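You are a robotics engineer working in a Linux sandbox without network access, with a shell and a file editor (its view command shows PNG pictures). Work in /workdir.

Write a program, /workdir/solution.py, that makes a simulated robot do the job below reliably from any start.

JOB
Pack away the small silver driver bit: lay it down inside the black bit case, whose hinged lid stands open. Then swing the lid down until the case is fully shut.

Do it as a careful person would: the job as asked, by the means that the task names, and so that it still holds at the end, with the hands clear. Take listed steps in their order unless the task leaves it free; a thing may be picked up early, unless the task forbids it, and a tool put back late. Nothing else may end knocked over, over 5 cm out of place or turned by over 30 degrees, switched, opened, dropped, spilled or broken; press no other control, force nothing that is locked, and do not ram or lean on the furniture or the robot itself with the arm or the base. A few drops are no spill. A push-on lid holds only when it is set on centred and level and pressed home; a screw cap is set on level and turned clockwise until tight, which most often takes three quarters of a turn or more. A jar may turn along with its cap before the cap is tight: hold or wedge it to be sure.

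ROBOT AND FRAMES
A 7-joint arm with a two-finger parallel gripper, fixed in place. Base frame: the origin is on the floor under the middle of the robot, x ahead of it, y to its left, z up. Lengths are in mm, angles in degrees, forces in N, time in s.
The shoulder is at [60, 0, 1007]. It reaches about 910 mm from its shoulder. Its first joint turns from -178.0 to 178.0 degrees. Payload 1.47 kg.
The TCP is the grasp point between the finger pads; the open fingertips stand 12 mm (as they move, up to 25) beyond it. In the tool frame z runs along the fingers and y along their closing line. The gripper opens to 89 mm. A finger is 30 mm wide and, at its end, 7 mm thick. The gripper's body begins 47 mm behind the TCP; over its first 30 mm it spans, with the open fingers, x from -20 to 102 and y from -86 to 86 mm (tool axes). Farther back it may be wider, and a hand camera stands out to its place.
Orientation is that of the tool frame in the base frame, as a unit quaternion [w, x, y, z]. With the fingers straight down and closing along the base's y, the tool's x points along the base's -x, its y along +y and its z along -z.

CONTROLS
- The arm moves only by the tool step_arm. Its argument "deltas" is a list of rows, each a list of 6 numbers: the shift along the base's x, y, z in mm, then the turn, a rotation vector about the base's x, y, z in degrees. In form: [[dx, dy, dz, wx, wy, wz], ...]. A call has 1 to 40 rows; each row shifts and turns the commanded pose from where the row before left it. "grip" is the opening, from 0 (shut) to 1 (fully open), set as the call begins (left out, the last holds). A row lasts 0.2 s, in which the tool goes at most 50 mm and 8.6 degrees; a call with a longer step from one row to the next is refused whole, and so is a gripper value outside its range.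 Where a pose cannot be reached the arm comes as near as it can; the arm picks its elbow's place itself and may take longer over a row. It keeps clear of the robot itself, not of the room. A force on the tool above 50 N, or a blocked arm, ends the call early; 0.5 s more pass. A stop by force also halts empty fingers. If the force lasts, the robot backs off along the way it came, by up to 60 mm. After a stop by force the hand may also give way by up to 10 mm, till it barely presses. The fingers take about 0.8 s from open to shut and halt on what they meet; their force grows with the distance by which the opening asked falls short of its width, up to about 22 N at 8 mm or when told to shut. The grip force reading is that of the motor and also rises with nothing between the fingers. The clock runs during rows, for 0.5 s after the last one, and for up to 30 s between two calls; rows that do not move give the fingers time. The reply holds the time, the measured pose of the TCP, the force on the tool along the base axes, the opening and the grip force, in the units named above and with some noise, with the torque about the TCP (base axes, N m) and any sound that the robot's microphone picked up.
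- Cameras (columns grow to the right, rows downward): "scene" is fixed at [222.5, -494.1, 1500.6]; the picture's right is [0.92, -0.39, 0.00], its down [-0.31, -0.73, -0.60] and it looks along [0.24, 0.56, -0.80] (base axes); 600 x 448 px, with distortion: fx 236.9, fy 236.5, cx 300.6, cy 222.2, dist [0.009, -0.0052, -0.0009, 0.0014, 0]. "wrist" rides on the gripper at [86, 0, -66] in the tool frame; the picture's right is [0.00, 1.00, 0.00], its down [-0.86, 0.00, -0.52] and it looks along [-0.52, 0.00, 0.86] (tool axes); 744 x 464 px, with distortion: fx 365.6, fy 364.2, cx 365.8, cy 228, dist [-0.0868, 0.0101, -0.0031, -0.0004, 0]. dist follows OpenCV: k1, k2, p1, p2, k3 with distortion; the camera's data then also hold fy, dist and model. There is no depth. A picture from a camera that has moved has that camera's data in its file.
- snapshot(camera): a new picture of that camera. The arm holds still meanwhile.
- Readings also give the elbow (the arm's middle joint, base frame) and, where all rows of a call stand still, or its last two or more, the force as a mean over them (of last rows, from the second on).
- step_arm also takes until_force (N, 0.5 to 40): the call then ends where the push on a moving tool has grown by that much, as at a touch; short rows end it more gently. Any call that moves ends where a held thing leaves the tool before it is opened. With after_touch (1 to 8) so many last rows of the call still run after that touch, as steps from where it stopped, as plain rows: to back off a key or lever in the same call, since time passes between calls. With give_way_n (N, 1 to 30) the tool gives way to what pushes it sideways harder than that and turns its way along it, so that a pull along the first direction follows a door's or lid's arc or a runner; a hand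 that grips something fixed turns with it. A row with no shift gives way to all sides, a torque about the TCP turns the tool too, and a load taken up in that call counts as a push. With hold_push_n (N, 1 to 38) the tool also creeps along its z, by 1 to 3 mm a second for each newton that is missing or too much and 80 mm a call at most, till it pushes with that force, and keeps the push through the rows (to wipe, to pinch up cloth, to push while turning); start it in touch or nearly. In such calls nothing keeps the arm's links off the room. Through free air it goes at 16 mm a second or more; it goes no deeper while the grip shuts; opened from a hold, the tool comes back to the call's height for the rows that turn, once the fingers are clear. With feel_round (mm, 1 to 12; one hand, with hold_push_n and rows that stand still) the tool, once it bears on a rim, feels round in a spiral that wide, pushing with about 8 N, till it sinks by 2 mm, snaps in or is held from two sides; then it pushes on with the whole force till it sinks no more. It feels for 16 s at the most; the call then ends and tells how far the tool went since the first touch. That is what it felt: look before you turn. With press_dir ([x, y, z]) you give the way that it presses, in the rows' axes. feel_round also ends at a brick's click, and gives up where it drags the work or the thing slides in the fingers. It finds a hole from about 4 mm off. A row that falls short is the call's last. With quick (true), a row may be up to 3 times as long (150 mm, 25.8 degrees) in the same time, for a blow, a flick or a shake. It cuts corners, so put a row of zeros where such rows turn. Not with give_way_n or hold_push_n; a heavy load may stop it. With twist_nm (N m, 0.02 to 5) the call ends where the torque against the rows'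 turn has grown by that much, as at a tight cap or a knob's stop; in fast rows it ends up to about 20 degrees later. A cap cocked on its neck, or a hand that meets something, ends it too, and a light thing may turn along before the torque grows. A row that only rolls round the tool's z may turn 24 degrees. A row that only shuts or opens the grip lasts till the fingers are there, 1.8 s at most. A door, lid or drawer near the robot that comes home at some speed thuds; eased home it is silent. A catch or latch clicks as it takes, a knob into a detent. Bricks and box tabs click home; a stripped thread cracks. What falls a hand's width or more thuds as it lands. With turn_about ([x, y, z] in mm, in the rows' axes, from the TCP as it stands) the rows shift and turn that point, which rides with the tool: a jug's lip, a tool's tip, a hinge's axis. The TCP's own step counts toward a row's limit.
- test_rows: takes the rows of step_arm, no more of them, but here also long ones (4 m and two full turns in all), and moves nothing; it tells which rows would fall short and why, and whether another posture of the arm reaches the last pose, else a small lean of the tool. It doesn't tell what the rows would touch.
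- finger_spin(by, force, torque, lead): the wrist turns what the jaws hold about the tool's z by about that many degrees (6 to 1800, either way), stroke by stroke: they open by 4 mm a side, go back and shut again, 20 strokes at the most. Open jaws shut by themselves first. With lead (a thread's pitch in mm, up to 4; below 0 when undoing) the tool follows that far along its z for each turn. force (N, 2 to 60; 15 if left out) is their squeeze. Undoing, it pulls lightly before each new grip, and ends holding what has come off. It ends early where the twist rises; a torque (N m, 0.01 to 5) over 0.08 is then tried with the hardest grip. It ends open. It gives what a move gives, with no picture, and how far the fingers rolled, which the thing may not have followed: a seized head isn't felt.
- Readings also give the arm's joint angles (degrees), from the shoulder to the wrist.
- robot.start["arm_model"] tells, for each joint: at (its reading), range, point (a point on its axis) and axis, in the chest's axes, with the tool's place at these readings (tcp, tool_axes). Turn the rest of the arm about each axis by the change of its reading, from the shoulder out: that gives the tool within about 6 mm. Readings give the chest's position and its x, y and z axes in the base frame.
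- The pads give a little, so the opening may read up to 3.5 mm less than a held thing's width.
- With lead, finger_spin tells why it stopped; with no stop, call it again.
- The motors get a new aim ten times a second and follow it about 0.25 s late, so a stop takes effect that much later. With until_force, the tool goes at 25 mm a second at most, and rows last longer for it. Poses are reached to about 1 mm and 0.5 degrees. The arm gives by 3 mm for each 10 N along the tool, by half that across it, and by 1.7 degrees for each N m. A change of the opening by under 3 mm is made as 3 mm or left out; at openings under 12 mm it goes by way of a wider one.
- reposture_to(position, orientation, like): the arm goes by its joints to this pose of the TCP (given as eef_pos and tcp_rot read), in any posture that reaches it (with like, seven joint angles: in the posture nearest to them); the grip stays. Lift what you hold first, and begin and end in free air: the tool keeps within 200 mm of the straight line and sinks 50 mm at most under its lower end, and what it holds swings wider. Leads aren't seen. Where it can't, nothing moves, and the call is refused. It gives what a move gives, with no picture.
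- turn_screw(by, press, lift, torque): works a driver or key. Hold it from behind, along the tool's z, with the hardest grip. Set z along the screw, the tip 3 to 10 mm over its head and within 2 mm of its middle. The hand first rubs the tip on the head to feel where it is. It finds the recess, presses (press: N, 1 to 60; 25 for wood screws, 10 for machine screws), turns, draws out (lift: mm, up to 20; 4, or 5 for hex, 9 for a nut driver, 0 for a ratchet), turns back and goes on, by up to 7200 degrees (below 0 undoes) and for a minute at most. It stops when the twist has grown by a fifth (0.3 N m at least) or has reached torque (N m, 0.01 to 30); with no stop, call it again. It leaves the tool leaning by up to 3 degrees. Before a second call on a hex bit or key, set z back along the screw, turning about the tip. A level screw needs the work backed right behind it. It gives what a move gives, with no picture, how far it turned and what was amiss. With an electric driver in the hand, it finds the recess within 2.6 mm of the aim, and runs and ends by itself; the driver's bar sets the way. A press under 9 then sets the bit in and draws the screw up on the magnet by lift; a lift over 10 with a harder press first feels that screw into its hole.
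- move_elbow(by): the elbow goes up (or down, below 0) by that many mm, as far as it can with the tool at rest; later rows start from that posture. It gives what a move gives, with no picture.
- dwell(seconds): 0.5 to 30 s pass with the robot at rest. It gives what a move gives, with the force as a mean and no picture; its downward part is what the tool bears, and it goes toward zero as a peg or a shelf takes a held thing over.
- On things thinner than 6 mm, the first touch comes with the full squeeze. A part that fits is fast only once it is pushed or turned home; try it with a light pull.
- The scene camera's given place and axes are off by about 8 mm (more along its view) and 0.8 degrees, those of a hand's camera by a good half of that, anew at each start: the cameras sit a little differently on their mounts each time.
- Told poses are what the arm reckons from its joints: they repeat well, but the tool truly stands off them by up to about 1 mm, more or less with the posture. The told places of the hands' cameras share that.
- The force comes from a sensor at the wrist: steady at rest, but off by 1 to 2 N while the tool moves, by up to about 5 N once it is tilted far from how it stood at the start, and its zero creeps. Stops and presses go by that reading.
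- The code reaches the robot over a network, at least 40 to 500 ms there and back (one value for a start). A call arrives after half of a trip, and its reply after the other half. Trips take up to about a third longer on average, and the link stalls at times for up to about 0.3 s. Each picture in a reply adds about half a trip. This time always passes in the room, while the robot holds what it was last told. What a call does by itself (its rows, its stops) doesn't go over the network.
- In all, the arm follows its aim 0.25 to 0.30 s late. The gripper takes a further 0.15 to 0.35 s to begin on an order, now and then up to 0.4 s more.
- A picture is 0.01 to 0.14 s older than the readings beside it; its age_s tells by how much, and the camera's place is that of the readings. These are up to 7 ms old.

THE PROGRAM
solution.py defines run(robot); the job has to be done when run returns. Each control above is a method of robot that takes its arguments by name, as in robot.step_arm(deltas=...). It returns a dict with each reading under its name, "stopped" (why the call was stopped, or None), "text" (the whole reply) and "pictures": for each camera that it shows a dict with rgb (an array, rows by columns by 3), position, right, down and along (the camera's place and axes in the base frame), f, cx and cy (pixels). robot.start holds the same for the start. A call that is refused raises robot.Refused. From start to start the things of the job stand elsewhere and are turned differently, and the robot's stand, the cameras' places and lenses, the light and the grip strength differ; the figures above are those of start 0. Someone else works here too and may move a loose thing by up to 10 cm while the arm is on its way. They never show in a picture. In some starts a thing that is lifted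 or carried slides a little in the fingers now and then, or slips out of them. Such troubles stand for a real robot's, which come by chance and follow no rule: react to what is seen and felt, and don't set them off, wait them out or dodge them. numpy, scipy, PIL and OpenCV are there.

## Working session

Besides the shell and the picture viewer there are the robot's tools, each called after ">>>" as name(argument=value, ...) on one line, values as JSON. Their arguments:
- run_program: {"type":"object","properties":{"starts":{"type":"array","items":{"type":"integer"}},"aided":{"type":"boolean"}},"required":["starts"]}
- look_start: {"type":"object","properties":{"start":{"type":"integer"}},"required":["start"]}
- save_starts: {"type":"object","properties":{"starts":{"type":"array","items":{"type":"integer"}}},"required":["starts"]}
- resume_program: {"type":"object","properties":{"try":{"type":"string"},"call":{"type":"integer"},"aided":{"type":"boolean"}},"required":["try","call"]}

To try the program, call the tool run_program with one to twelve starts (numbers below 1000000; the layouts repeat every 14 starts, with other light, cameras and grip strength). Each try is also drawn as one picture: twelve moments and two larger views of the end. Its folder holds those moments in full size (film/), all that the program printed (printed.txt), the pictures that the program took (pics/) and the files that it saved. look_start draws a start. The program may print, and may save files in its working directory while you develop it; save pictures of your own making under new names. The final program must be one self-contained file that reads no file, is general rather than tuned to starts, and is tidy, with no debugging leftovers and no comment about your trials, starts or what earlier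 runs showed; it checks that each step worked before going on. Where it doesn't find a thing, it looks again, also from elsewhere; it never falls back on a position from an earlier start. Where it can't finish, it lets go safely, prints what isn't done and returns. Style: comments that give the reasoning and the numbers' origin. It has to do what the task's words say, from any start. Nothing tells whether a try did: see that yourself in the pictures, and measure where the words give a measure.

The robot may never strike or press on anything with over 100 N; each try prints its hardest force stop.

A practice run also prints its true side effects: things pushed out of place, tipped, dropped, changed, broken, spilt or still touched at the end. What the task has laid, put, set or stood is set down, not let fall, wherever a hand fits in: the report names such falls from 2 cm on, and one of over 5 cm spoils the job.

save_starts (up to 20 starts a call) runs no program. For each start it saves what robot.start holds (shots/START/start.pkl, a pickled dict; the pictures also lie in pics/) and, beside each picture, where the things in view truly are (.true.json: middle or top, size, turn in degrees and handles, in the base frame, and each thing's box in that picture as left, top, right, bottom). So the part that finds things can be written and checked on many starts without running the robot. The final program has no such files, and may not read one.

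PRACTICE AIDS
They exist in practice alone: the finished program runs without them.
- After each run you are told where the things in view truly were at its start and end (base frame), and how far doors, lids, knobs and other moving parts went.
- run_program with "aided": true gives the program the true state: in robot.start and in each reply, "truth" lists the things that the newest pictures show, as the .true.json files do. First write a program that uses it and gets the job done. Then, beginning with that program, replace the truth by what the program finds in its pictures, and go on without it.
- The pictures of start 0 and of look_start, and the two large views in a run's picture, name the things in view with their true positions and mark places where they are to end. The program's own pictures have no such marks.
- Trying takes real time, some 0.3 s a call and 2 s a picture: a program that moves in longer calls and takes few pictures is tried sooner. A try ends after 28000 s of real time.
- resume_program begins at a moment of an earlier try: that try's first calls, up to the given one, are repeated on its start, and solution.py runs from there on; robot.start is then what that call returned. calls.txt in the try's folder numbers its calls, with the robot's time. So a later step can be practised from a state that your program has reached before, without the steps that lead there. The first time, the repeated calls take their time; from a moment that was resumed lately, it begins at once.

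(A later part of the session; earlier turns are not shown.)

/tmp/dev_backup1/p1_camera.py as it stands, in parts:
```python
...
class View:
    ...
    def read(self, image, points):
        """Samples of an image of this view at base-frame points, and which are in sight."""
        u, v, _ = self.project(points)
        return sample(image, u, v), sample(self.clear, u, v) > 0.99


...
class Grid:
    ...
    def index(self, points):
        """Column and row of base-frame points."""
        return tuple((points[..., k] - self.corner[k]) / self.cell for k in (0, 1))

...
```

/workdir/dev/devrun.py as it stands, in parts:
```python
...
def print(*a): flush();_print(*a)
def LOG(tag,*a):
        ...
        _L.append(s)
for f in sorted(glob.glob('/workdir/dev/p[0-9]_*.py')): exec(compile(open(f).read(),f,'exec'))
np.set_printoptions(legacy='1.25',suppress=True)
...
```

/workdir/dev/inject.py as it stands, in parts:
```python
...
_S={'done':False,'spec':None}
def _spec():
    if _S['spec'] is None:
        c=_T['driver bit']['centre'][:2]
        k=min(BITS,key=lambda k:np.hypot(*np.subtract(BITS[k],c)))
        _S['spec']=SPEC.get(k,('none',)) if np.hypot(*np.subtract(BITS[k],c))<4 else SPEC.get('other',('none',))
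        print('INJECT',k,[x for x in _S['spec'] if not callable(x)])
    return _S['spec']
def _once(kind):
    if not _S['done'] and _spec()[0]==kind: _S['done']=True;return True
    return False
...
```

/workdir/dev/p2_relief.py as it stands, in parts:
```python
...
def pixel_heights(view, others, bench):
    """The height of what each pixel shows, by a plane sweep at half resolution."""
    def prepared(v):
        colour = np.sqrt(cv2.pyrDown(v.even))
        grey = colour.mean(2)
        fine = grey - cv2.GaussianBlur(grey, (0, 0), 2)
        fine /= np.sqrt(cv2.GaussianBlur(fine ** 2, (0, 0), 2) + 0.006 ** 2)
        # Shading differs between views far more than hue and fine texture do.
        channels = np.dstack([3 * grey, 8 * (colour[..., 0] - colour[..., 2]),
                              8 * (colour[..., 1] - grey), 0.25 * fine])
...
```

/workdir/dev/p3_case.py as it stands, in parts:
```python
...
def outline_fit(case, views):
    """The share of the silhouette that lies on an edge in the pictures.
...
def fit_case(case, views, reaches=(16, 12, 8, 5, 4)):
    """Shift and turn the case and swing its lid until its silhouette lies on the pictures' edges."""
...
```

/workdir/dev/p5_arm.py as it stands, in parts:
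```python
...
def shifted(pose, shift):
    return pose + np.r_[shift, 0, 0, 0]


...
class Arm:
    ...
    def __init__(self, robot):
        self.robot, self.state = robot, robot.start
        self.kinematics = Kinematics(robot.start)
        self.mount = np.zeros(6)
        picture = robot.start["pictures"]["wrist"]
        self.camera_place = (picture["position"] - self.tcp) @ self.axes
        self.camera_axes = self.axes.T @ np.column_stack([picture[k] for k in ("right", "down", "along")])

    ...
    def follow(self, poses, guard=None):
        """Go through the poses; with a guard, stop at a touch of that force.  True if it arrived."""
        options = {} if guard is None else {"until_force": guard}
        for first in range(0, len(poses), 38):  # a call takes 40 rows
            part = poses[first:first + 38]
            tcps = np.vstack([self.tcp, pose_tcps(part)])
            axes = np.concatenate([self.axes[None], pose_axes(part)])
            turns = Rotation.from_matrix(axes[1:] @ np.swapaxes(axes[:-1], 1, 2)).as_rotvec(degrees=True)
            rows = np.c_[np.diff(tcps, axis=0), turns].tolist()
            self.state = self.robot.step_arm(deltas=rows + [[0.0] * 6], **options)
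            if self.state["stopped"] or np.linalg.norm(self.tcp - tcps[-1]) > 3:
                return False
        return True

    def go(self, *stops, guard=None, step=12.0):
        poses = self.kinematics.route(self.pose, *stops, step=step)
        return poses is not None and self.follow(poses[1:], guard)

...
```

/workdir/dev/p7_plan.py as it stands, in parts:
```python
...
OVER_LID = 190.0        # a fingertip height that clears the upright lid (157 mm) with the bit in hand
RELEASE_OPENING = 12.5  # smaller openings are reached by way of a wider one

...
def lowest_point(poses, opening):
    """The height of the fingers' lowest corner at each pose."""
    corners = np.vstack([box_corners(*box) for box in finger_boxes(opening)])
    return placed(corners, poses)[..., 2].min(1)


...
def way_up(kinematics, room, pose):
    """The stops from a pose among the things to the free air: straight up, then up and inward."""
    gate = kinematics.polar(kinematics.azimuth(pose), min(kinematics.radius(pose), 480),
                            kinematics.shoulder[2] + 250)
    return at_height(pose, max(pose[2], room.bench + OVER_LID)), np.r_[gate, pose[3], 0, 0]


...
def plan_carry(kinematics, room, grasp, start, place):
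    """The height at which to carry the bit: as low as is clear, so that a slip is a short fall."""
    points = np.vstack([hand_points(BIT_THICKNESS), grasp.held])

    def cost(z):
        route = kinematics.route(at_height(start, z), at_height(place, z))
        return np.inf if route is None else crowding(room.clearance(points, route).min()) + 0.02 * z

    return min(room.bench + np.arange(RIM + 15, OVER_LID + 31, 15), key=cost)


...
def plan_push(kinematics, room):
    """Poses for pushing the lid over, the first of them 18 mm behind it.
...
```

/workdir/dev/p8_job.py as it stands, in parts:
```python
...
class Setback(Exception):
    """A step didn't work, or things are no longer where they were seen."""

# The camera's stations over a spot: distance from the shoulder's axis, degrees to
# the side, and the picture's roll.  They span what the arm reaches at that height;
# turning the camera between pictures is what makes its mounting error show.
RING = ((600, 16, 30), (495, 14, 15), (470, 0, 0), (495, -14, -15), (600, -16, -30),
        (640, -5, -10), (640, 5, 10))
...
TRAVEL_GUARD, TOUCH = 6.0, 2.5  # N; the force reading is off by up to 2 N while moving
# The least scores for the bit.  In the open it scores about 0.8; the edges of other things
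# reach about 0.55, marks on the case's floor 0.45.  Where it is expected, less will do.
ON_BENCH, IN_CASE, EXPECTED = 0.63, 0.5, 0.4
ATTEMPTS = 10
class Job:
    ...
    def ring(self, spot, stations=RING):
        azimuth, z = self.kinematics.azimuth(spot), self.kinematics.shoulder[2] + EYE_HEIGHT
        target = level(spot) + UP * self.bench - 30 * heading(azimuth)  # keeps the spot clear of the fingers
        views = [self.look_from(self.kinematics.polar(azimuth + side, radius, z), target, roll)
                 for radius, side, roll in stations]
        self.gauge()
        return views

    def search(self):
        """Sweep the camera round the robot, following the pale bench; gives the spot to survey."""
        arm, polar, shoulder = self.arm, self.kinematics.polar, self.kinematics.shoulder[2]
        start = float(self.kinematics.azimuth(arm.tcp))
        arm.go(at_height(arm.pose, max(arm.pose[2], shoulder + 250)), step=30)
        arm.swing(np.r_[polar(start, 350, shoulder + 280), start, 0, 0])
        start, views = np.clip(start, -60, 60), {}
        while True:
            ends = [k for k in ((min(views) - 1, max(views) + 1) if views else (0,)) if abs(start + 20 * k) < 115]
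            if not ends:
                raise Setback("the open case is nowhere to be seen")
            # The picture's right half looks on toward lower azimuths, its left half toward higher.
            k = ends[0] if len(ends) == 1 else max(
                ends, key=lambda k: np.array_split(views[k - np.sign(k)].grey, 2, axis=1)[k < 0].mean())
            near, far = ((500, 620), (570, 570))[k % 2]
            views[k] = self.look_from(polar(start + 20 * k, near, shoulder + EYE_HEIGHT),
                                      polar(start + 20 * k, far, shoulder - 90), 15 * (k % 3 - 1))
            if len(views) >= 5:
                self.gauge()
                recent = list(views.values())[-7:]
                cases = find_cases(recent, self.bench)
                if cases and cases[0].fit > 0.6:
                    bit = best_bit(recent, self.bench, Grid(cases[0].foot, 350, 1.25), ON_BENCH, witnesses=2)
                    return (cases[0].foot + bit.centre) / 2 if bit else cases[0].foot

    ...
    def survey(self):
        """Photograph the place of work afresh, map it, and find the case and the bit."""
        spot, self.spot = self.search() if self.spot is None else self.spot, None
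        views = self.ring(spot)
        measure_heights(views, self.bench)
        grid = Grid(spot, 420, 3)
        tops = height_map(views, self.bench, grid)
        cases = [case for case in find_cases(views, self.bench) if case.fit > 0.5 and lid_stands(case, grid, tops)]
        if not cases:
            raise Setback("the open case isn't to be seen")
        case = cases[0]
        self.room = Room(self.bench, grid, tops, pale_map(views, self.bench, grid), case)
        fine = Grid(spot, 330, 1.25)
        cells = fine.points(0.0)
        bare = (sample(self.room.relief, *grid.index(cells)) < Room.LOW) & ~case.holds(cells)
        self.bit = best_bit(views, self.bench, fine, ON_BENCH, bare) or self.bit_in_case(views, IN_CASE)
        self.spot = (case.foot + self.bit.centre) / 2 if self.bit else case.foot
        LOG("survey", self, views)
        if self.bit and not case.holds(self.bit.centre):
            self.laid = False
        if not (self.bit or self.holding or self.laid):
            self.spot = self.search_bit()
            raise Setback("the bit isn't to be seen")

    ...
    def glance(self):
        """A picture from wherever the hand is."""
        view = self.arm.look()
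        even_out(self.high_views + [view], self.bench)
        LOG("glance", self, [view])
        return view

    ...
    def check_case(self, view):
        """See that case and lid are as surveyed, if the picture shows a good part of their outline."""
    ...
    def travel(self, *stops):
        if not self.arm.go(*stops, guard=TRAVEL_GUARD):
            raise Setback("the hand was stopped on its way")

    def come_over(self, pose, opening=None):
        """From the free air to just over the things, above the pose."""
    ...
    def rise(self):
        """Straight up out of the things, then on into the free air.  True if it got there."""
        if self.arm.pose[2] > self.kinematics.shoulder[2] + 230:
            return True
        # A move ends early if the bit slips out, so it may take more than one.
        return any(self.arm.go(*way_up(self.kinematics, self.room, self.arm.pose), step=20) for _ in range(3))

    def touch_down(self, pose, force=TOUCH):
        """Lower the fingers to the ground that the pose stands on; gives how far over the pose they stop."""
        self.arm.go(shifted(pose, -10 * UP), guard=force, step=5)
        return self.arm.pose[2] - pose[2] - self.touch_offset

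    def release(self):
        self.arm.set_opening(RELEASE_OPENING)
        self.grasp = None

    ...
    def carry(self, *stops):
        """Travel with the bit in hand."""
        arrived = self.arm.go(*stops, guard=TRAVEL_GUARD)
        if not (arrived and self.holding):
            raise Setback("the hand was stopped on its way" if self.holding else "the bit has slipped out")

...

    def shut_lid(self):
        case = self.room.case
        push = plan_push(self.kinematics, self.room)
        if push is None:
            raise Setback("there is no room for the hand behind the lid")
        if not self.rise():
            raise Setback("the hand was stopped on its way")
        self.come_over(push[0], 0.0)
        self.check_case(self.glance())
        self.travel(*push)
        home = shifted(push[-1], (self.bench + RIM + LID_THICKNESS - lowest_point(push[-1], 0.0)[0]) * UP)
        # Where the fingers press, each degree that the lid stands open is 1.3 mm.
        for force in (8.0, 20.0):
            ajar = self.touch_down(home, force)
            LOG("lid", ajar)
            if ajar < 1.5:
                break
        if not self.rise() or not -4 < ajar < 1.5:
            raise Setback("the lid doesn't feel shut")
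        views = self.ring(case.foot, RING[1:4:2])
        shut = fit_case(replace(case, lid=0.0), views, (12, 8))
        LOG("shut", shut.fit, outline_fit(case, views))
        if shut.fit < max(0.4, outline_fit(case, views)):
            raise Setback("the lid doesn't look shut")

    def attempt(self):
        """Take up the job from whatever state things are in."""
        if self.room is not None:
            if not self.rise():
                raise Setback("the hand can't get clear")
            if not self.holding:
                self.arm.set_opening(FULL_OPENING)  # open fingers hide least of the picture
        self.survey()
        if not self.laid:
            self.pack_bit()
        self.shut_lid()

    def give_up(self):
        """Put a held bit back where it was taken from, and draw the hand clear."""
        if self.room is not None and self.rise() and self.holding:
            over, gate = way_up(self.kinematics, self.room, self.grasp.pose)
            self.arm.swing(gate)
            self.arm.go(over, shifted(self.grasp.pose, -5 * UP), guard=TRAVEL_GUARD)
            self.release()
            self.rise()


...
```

```bash
cd /workdir/dev; python - <<'E'
def sub(f,a,b):
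    s=open(f).read(); assert s.count(a)==1,(f,a,s.count(a)); open(f,'w').write(s.replace(a,b))
sub('p5_arm.py','''        self.mount = np.zeros(6)
        picture''','''        self.mount = np.zeros(6)  # the hand camera's mounting error
        self.clicks = 0           # how many moves have ended with a click heard
        picture''')
sub('p5_arm.py','''            if self.state["stopped"] or np.linalg.norm''','''            self.clicks += any("heard" in line and "click" in line for line in self.state["text"].splitlines())
            if self.state["stopped"] or np.linalg.norm''')
sub('p7_plan.py','''    return min(room.bench + np.arange(RIM + 15, OVER_LID + 31, 15), key=cost)''',
'''    return min(room.bench + np.arange(OVER_LID + 25, RIM + 14, -15), key=cost)  # on a tie, the highest''')
sub('p8_job.py','''

# The camera's stations''','''

class Impasse(Setback):
    """A setback that no further attempt can mend."""


# The camera's stations''')
sub('p8_job.py','''# The least scores for the bit.  In the open it scores about 0.8; the edges of other things
# reach about 0.55, marks on the case's floor 0.45.  Where it is expected, less will do.
''','''# The least scores for the bit.  A clear view of it gives about 0.8; the edge of another thing
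# or a mark on the case's floor, about 0.5.  Where the bit is expected, less will do.
''')
sub('p8_job.py','''                if cases and cases[0].fit > 0.6:
''','''                # Other dark things fit by less than half; the longer the sweep, the less is asked.
                if cases and cases[0].fit > 0.8 - 0.04 * len(views):
''')
sub('p8_job.py','case.fit > 0.5 and lid_stands','case.fit > 0.45 and lid_stands')
sub('p8_job.py','shifted(pose, -10 * UP), guard=force','shifted(pose, (self.touch_offset - 10) * UP), guard=force')
s=open('p8_job.py').read()
i,j=s.index('    def shut_lid(self):'),s.index('    def attempt(self):')
s=s[:i]+'''    def press_lid(self, pose):
        """Press on the lid where the push has ended; True if it feels as low as a shut lid is."""
        home = shifted(pose, (self.bench + RIM + LID_THICKNESS - lowest_point(pose, 0.0)[0]) * UP)
        for force in (8.0, 20.0):
            ajar = self.touch_down(home, force)
            LOG("lid", ajar)
            if ajar < 1.5:  # where the fingers press, that is about a degree
                return ajar > -6  # any lower, and they have missed the case
        return False

    def shut_lid(self):
        """Push the lid over and press it home; two of click, feel and sight have to bear that out."""
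        case, clicks = self.room.case, self.arm.clicks
        push = plan_push(self.kinematics, self.room)
        if push is None:
            raise Setback("there is no room for the hand behind the lid")
        self.rise()
        self.come_over(push[0], 0.0)
        self.check_case(self.glance())
        self.travel(*push)
        felt = self.press_lid(push[-1])
        heard = self.arm.clicks > clicks
        self.rise()
        views = self.ring(case.foot, (RING[1], RING[3]))
        shut = fit_case(replace(case, lid=0.0), views, (12, 8))
        seen = shut.fit > max(0.5, outline_fit(case, views))
        LOG("shut", felt, heard, shut.fit, outline_fit(case, views))
        if sum((heard, felt, seen)) < 2:
            raise Impasse("the lid is down but won't go home") if seen else Setback("the lid isn't shut")

'''+s[j:]
open('p8_job.py','w').write(s)
sub('p8_job.py','''        """Straight up out of the things, then on into the free air.  True if it got there."""
        if self.arm.pose[2] > self.kinematics.shoulder[2] + 230:
            return True
        # A move ends early if the bit slips out, so it may take more than one.
        return any(self.arm.go(*way_up(self.kinematics, self.room, self.arm.pose), step=20) for _ in range(3))
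''','''        """Straight up out of the things, then on into the free air."""
        for _ in range(3):  # a move ends early if the bit slips out
            pose = self.arm.pose
            if pose[2] > self.kinematics.shoulder[2] + FREE_AIR - 20:
                return
            self.arm.go(*way_up(self.kinematics, self.room, pose), step=20)
        raise Setback("the hand can't get clear")
''')
sub('p8_job.py','''            if not self.rise():
                raise Setback("the hand can't get clear")
            if not self.holding:''','''            self.rise()
            if not self.holding:''')
s=open('p8_job.py').read()
i=s.index('    def give_up(self):')
s=s[:i]+'''    def withdraw(self):
        """Put a held bit back where it was taken from, and draw the hand clear."""
        if self.room is None:
            return
        self.rise()
        if self.holding:
            self.come_over(self.grasp.pose)
            self.travel(shifted(self.grasp.pose, 20 * UP))
            self.touch_down(self.grasp.pose)
            self.release()
            self.rise()


def run(robot):
    job, setbacks = Job(robot), []
    while len(setbacks) < ATTEMPTS:
        try:
            job.attempt()
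        except (Setback, robot.Refused) as setback:
            print(f"Setback: {setback}.")
            setbacks.append(str(setback))
            if isinstance(setback, Impasse) or setbacks[-4:] == 4 * setbacks[-1:]:
                break
        else:
            print("The bit lies in the case and the lid is shut.")
            return
    try:
        job.withdraw()
    except (Setback, robot.Refused) as setback:
        print(f"Stopped while withdrawing: {setback}.")
    print("Not done: " + ("the bit is in the case, but the lid isn't known to be shut." if job.laid
                          else "the bit isn't packed away and the lid isn't shut."))
'''
open('p8_job.py','w').write(s)
sub('p8_job.py','max(arm.pose[2], shoulder + 250)','max(arm.pose[2], shoulder + FREE_AIR)')
sub('p8_job.py','shoulder + 280)','shoulder + FREE_AIR + 30)')
sub('p7_plan.py','kinematics.shoulder[2] + 250)','kinematics.shoulder[2] + FREE_AIR)')
sub('p7_plan.py','''RELEASE_OPENING = 12.5''','''FREE_AIR = 250.0        # over the shoulder: the fingertips are then higher than anything on the bench
RELEASE_OPENING = 12.5''')
E
cat > build.py <<'E'
import glob,re,sys
s=''.join(open(f).read() for f in sorted(glob.glob('/workdir/dev/p[0-9]_*.py')))
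s=re.sub(r'^ *LOG\(.*\n','',s,flags=re.M)
open(sys.argv[1] if len(sys.argv)>1 else '/workdir/solution.py','w').write(s)
compile(s,'solution','exec');print(s.count('\n'),'lines; longest',max(map(len,s.split('\n'))))
E
cp /workdir/solution.py /workdir/dev/loader.txt
python build.py /tmp/final.py; python -m pyflakes /tmp/final.py 2>&1 | head; grep -n "print(" /tmp/final.py
cat >> inject.py <<'E'
_plan_place=plan_place
def plan_place(k,r,g):
    if _spec()[0]=='noplace' and _S['job'].holding: return None
    return _plan_place(k,r,g)
_lay2=Job.lay_down
def lay2(job,place):
    if _once('noplace'): job.carry(shifted(job.arm.pose,40*UP));raise Setback('injected')
    _lay2(job,place)
Job.lay_down=lay2
_pick=Job.pick_up
def pick(job,g):
    _pick(job,g)
Job.pick_up=pick
E
cat > injspec.py <<'E'
SPEC={0:('noplace',),9:('case1',(0,40)),10:('case0',(-60,-30)),13:('case1',(45,-35)),'other':('resurvey',)}
E
```

```text
1548 lines; longest 116
python3.13: No module named pyflakes
1471:            print("The bit has slipped into the case, where the fingers can't take it up again.")
1536:            print(f"Setback: {setback}.")
1541:            print("The bit lies in the case and the lid is shut.")
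1546:        print(f"Stopped while withdrawing: {setback}.")
1547:    print("Not done: " + ("the bit is in the case, but the lid isn't known to be shut." if job.laid
```

>>> run_program(starts=[140,149,150,153,144], aided=true)

```text
start 140: the program ran to its end; ended at 575 s after 404 calls; force stops 0; side effects: driver bit was dropped, not set down; picture: runs/020_start140/film.png
truly, at the start (base frame, mm): driver bit middle [582.0, -453.0, 918.0], turned 85.0 degrees; bit case top [490.0, -371.0, 919.0], turned 37.0 degrees; bit case lid middle [456.0, -326.0, 1016.0], turned to 90.1 degrees (shut 0.0, open 105.0)
truly, at the end (base frame, mm): bit case top [490.0, -371.0, 919.0], turned 37.0 degrees; bit case lid middle [456.0, -326.0, 1016.0], turned to 90.1 degrees (shut 0.0, open 105.0)
truly, parts that move: bit case lid turns from 0 (shut) to 105 (open) degrees: 90.1 at the start, 90.1 to 90.1 on the way, 90.1 at the end; pack five release button slides from 0 (shut) to 4 (open) mm: -0 at the start, -0 to -0 on the way, -0 at the end; pack four release button slides from 0 (shut) to 4 (open) mm: -0 at the start, -0 to -0 on the way, -0 at the end; spray trigger turns from 0 (shut) to 20 (open) degrees: -0 at the start, -0 to -0 on the way, -0 at the end; router switch slides from 0 (shut) to 12 (open) mm: 0 at the start, 0 to 0 on the way, 0 at the end; router bit turns from 0 (shut) to 360 (open) degrees: 0 at the start, 0 to 0 on the way, 0 at the end; pack one release button slides from 0 (shut) to 4 (open) mm: -0 at the start, -0 to -0 on the way, -0 at the end
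scores(0.95,0.55) scores(0.87,0.53) ERR case 0.82 [-0.5 -1.3] -0.4 lid 90 bit [-0.9 -1. ] -0.8
INJECT 0 ['noplace']
grasp(20,0,0,0,7,0,1.2) place(0,6,300,6,0,8.4) scores(0.93) bit(0.93,1) scores(0.73) bit(0.73,1.6) touch(1.3) width(6.5)
Setback: injected.
Setback: the open case isn't to be seen.
[63 heard: thud]
   [63] STOP the held thing left the tool; the commanded pose is now the measured one [547.9, 6.8, 1264.7]
   [63 t=143.2] MOVED driver bit [587.0, -172.0, 1256.0] -17.0 -> [803.0, -89.0, 295.0] 170.0 tcp [547.9, 6.8, 1264.7]
   [64 t=143.2] MOVED driver bit [803.0, -89.0, 295.0] 170.0 -> [794.0, -185.0, 239.0] -177.0 tcp [547.9, 6.8, 1264.7]
scores(0.55,0.53)
   [65 t=152.1] MOVED driver bit [794.0, -185.0, 239.0] -177.0 -> [754.0, -245.0, 223.0] -175.0 tcp [536.1, -276.3, 1289.7]
scores(0.49,0.42) scores(0.42,0.3) ERR case 0.83 [-0.2 -1.5] -0.2 lid 91 scores(0.48,0.45) scores(0.48,0.47) scores(0.49,0.48) scores(0.39,0.38) scores(0.31,0.25)
Setback: the bit isn't to be seen.
scores(0.49,0.45) scores(0.46,0.37) ERR case 0.84 [-0.5 -1.1] -0.3 lid 90 scores(0.49,0.46) scores(0.47,0.46) scores(0.47,0.42) scores(0.37,0.35) scores(0.31,0.3)
Setback: the bit isn't to be seen.
scores(0.49,0.46) scores(0.45,0.35) ERR case 0.83 [-0.4 -1.4] -0.3 lid 90 scores(0.5,0.45) scores(0.47,0.47) scores(0.46,0.44) scores(0.38,0.37) scores(0.33,0.25)
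Setback: the bit isn't to be seen.
scores(0.46,0.44) scores(0.44,0.38) ERR case 0.84 [-0.4 -1.3] -0.3 lid 90 scores(0.49,0.45) scores(0.49,0.45) scores(0.47,0.47) scores(0.37,0.37) scores(0.32,0.32)
Setback: the bit isn't to be seen.
Not done: the bit isn't packed away and the lid isn't shut.

start 149: the program ran to its end; ended at 244 s after 80 calls; force stops 0; side effects: none; picture: runs/020_start149/film.png
truly, at the start (base frame, mm): driver bit middle [407.0, -512.0, 918.0], turned -78.0 degrees; bit case top [492.0, -385.0, 919.0], turned -121.0 degrees; bit case lid middle [540.0, -414.0, 1016.0], turned to 90.0 degrees (shut 0.0, open 105.0); spray trigger middle [203.0, -660.0, 1155.0], turned to -0.0 degrees (shut 0.0, open 20.0)
truly, at the end (base frame, mm): bit case lid middle [498.0, -389.0, 972.0], turned to -0.0 degrees (shut 0.0, open 105.0); pack five release button middle [366.0, -562.0, 982.0], slid to -0.0 (shut 0.0, open 4.0); battery pack middle [326.0, -596.0, 990.0], turned -140.0 degrees; bit case middle [498.0, -389.0, 940.0], turned -117.0 degrees; pack four release button middle [357.0, -558.0, 948.0], slid to -0.0 (shut 0.0, open 4.0); battery pack middle [322.0, -598.0, 940.0], turned -131.0 degrees; battery charger middle [527.0, -590.0, 944.0], turned -135.0 degrees
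truly, parts that move: bit case lid turns from 0 (shut) to 105 (open) degrees: 90 at the start, -0 to 105 on the way, -0 at the end; spray trigger turns from 0 (shut) to 20 (open) degrees: -0 at the start, -0 to -0 on the way, -0 at the end; pack five release button slides from 0 (shut) to 4 (open) mm: -0 at the start, -0 to -0 on the way, -0 at the end; pack four release button slides from 0 (shut) to 4 (open) mm: -0 at the start, -0 to -0 on the way, -0 at the end; router switch slides from 0 (shut) to 12 (open) mm: 0 at the start, 0 to 0 on the way, 0 at the end; pack one release button slides from 0 (shut) to 4 (open) mm: -0 at the start, -0 to -0 on the way, -0 at the end
scores(0.83,0.48) scores(0.87,0.49) ERR case 0.92 [-0.6  1. ] -0.1 lid 90 bit [0.9 0.4] -1.0
INJECT 9 ['case1', (0, 40)]
grasp(20,180,0,-5,7,0,3) place(0,0,250,6,5,9.3) scores(0.89) bit(0.89,0.34) scores(0.49) bit(0.49,2.2) touch(0.86) width(6.3)
   [39 t=108.5] MOVED bit case [492.0, -385.0, 940.0] -121.0 -> [498.0, -389.0, 940.0] -117.0 tcp [523.7, -399.2, 1019.3]
case(0.56,19)
Setback: the case isn't as it was.
scores(0.44,0.37) scores(0.39,0.36) ERR case 0.88 [-0.3  0.7] -0.4 lid 105 place(0,0,240,0,5,11) case(0.87,3.9) lay(-0.67,6.3) case(0.88,4) scores(0.49,0.39) push(0,0,5.8,11) [72 heard: click] lid(-0.72) shut(1,1,0.94,0.39)
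The bit lies in the case and the lid is shut.

start 150: the program ran to its end; ended at 650 s after 209 calls; force stops 0; side effects: none; picture: runs/020_start150/film.png
truly, at the start (base frame, mm): driver bit middle [453.0, -427.0, 918.0], turned 105.0 degrees; bit case top [584.0, -370.0, 919.0], turned 134.0 degrees; bit case lid middle [543.0, -410.0, 1016.0], turned to 90.1 degrees (shut 0.0, open 105.0); spray trigger middle [238.0, -625.0, 1155.0], turned to -0.0 degrees (shut 0.0, open 20.0)
truly, at the end (base frame, mm): bit case lid middle [585.0, -370.0, 972.0], turned to -0.0 degrees (shut 0.0, open 105.0); pack five release button middle [402.0, -527.0, 982.0], slid to -0.0 (shut 0.0, open 4.0); spray trigger middle [238.0, -625.0, 1155.0], turned to -0.0 degrees (shut 0.0, open 20.0); battery pack middle [361.0, -561.0, 990.0], turned -140.0 degrees; pack four release button middle [392.0, -522.0, 948.0], slid to -0.0 (shut 0.0, open 4.0); bit case middle [584.0, -370.0, 940.0], turned 134.0 degrees; battery pack middle [357.0, -562.0, 940.0], turned -131.0 degrees; battery charger middle [563.0, -554.0, 944.0], turned -135.0 degrees
truly, parts that move: bit case lid turns from 0 (shut) to 105 (open) degrees: 90.1 at the start, -0 to 90.1 on the way, -0 at the end; spray trigger turns from 0 (shut) to 20 (open) degrees: -0 at the start, -0 to -0 on the way, -0 at the end; pack five release button slides from 0 (shut) to 4 (open) mm: -0 at the start, -0 to -0 on the way, -0 at the end; pack four release button slides from 0 (shut) to 4 (open) mm: -0 at the start, -0 to -0 on the way, -0 at the end; pack one release button slides from 0 (shut) to 4 (open) mm: -0 at the start, -0 to -0 on the way, -0 at the end; router switch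 slides from 0 (shut) to 12 (open) mm: 0 at the start, 0 to 0 on the way, 0 at the end; router bit turns from 0 (shut) to 360 (open) degrees: 0 at the start, 0 to 0 on the way, 0 at the end
scores(0.86,0.45) scores(0.85,0.4) ERR case 0.91 [0.9 0.5] -0.4 lid 90 bit [0.3 0.2] 0.0
INJECT 10 ['case0', (-60, -30)]
grasp(20,0,0,0,7,0,0) place(25,6,320,6,5,1.8) case(0.031,6.8)
Setback: the case isn't as it was.
scores(0.85,0.43) ERR case 0.92 [0.9 0.5] -0.4 lid 90 bit [ 0.5 -0.5] -0.2 grasp(20,180,0,0,7,0,1.5) place(0,0,260,6,0,10) case(0.49,33)
Setback: the case isn't as it was.
scores(0.84,0.43) ERR case 0.91 [0.7 0.6] -0.4 lid 90 bit [0.2 0.3] -0.2 drag(315,-14,7,-7,0,-39,39,-116) touch(0.84)
Setback: the bit lay too near to something to be pinched.
scores(0.82,0.44) ERR case 0.92 [0.8 0.5] -0.4 lid 90 bit [0.9 0.2] -0.2 grasp(20,0,0,0,0,0,3.4) place(0,6,270,12,0,12) case(0.81,1.5) scores(0.86) bit(0.86,0.71) scores(0) bit()
Setback: the bit isn't where it was.
scores(0.84,0.49) ERR case 0.91 [0.8 0.6] -0.4 lid 90 bit [0.8 0.2] 0.2 drag(315,-14,7,-7,0,-51,21,-118) touch(0.65)
Setback: the bit lay too near to something to be pinched.
scores(0.84,0.42) ERR case 0.91 [0.9 0.6] -0.4 lid 90 bit [ 0.8 -0.2] -1.0 drag(315,-14,7,-7,0,-51,21,-119) touch(0.65)
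Setback: the bit lay too near to something to be pinched.
scores(0.84,0.43) ERR case 0.91 [0.8 0.6] -0.4 lid 90 bit [ 0.6 -0.1] -0.5 drag(315,-14,7,-7,0,-37,15,-118) touch(0.45)
Setback: the bit lay too near to something to be pinched.
scores(0.84,0.42) ERR case 0.91 [0.8 0.4] -0.5 lid 90 bit [ 0.2 -0. ] -0.8 grasp(20,180,0,0,7,0,1.7) place(0,0,260,6,0,10) case(0.64,5.8) scores(0.89) bit(0.89,0.47) scores(0.6) bit(0.6,3.2) touch(0.77) width(6.8) case(0.63,2.6) case(0.62,0.71) lay(1.2,6.5) case(0.59,1.3) scores(0.8,0.37) push(0,0,17,0) case(0.91,0.77) [203 heard: click] lid(-0.43) shut(1,1,0.81,0.3)
The bit lies in the case and the lid is shut.

start 153: the program ran to its end; ended at 223 s after 81 calls; force stops 0; side effects: none; picture: runs/020_start153/film.png
truly, at the start (base frame, mm): driver bit middle [337.0, -402.0, 918.0], turned -17.0 degrees; bit case top [492.0, -314.0, 919.0], turned -121.0 degrees; bit case lid middle [540.0, -343.0, 1016.0], turned to 90.0 degrees (shut 0.0, open 105.0); spray trigger middle [203.0, -589.0, 1155.0], turned to -0.0 degrees (shut 0.0, open 20.0); spray bottle middle [175.0, -617.0, 1062.0], turned -135.0 degrees; battery pack middle [326.0, -526.0, 990.0], turned -140.0 degrees; pack five release button middle [366.0, -492.0, 982.0], slid to -0.0 (shut 0.0, open 4.0); battery pack middle [322.0, -527.0, 940.0], turned -131.0 degrees; pack four release button middle [356.0, -487.0, 948.0], slid to -0.0 (shut 0.0, open 4.0)
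truly, at the end (base frame, mm): bit case lid middle [492.0, -314.0, 972.0], turned to -0.0 degrees (shut 0.0, open 105.0); spray trigger middle [203.0, -589.0, 1155.0], turned to -0.0 degrees (shut 0.0, open 20.0); pack five release button middle [366.0, -492.0, 982.0], slid to -0.0 (shut 0.0, open 4.0); battery pack middle [326.0, -526.0, 990.0], turned -140.0 degrees; bit case middle [492.0, -315.0, 940.0], turned -121.0 degrees; pack four release button middle [356.0, -487.0, 948.0], slid to -0.0 (shut 0.0, open 4.0); battery pack middle [322.0, -527.0, 940.0], turned -131.0 degrees; battery charger middle [527.0, -519.0, 944.0], turned -135.0 degrees; spray bottle middle [175.0, -617.0, 1062.0], turned -135.0 degrees
truly, parts that move: bit case lid turns from 0 (shut) to 105 (open) degrees: 90 at the start, -0 to 90 on the way, -0 at the end; spray trigger turns from 0 (shut) to 20 (open) degrees: -0 at the start, -0 to -0 on the way, -0 at the end; pack five release button slides from 0 (shut) to 4 (open) mm: -0 at the start, -0 to -0 on the way, -0 at the end; pack four release button slides from 0 (shut) to 4 (open) mm: -0 at the start, -0 to -0 on the way, -0 at the end; router switch slides from 0 (shut) to 12 (open) mm: 0 at the start, 0 to 0 on the way, 0 at the end; pack one release button slides from 0 (shut) to 4 (open) mm: -0 at the start, -0 to -0 on the way, -0 at the end; router bit turns from 0 (shut) to 360 (open) degrees: 0 at the start, 0 to 0 on the way, 0 at the end
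scores(0.78,0.62) scores(0.76,0.55) ERR case 0.91 [-1.  -0.1] -0.1 lid 90 bit [ 3.  -0.9] -2.2
INJECT 13 ['case1', (45, -35)]
grasp(20,180,0,0,7,0,1.9) place(0,0,280,6,0,11) case(0.88,0.63) scores(0.89) bit(0.89,2.9) scores(0.95) bit(0.95,3.4) touch(0.78) width(6.5) case(0,7.3)
Setback: the case isn't as it was.
scores(0.46,0.41) scores(0.39,0.36) ERR case 0.91 [-0.9 -0.2] -0.1 lid 90 place(0,0,280,6,0,11) case(0.86,0.51) lay(2.8,6.5) case(0.84,0.37) scores(0.58,0.43) push(0,0,17,0) case(0.69,2.2) [73 heard: click] lid(-0.64) shut(1,1,0.83,0.36)
The bit lies in the case and the lid is shut.

start 144: the program ran to its end; ended at 258 s after 96 calls; force stops 0; side effects: none; picture: runs/020_start144/film.png
truly, at the start (base frame, mm): driver bit middle [481.0, -526.0, 918.0], turned 34.0 degrees; bit case top [521.0, -337.0, 919.0], turned -135.0 degrees; bit case lid middle [561.0, -378.0, 1016.0], turned to 90.1 degrees (shut 0.0, open 105.0); pack five release button middle [402.0, -527.0, 982.0], slid to -0.0 (shut 0.0, open 4.0); bit case middle [521.0, -337.0, 940.0], turned -135.0 degrees; battery pack middle [361.0, -561.0, 990.0], turned -140.0 degrees; pack four release button middle [392.0, -522.0, 948.0], slid to -0.0 (shut 0.0, open 4.0); battery pack middle [357.0, -562.0, 940.0], turned -131.0 degrees
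truly, at the end (base frame, mm): bit case lid middle [521.0, -337.0, 972.0], turned to -0.0 degrees (shut 0.0, open 105.0); pack five release button middle [402.0, -527.0, 982.0], slid to -0.0 (shut 0.0, open 4.0); battery pack middle [361.0, -561.0, 990.0], turned -140.0 degrees; bit case middle [522.0, -337.0, 940.0], turned -135.0 degrees; pack four release button middle [392.0, -522.0, 948.0], slid to -0.0 (shut 0.0, open 4.0); battery pack middle [357.0, -562.0, 940.0], turned -131.0 degrees; battery charger middle [563.0, -554.0, 944.0], turned -135.0 degrees
truly, parts that move: bit case lid turns from 0 (shut) to 105 (open) degrees: 90.1 at the start, -0 to 90.1 on the way, -0 at the end; pack five release button slides from 0 (shut) to 4 (open) mm: -0 at the start, -0 to -0 on the way, -0 at the end; pack four release button slides from 0 (shut) to 4 (open) mm: -0 at the start, -0 to -0 on the way, -0 at the end; spray trigger turns from 0 (shut) to 20 (open) degrees: -0 at the start, -0 to -0 on the way, -0 at the end; router switch slides from 0 (shut) to 12 (open) mm: 0 at the start, 0 to 0 on the way, 0 at the end; pack one release button slides from 0 (shut) to 4 (open) mm: -0 at the start, -0 to -0 on the way, -0 at the end
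scores(0.8,0.58) scores(0.82,0.49) ERR case 0.82 [-1.2  2.2] -0.2 lid 91 bit [-0.6  0.8] -0.5
INJECT 11 ['resurvey']
grasp(15,0,0,-5,7,-7,32) place(0,6,240,0,-5,4.2) scores(0.74) bit(0.74,1.4) scores(0.19) bit()
Setback: the bit isn't where it was.
scores(0.82,0.49) ERR case 0.81 [-1.1  2.2] -0.3 lid 91 bit [-0.   1.1] -1.0 grasp(15,0,0,-10,7,-7,33) place(0,6,230,6,0,4.5) scores(0.7) bit(0.7,1.6) scores(0.32) bit() touch(1.2) width(6.4) case(0.91,1.5) lay(2.6,6.4) case(0.95,3.4) scores(0.73,0.35)
Setback: injected.
scores(0.49,0.49) scores(0.85,0.38) ERR case 0.81 [-1.   2.2] -0.3 lid 91 bit [-0.7  0.6] -0.8 push(0,0,15,5.2) case(0.55,1.3) [90 heard: click] lid(-0.34) shut(1,1,0.88,0.39)
The bit lies in the case and the lid is shut.
```

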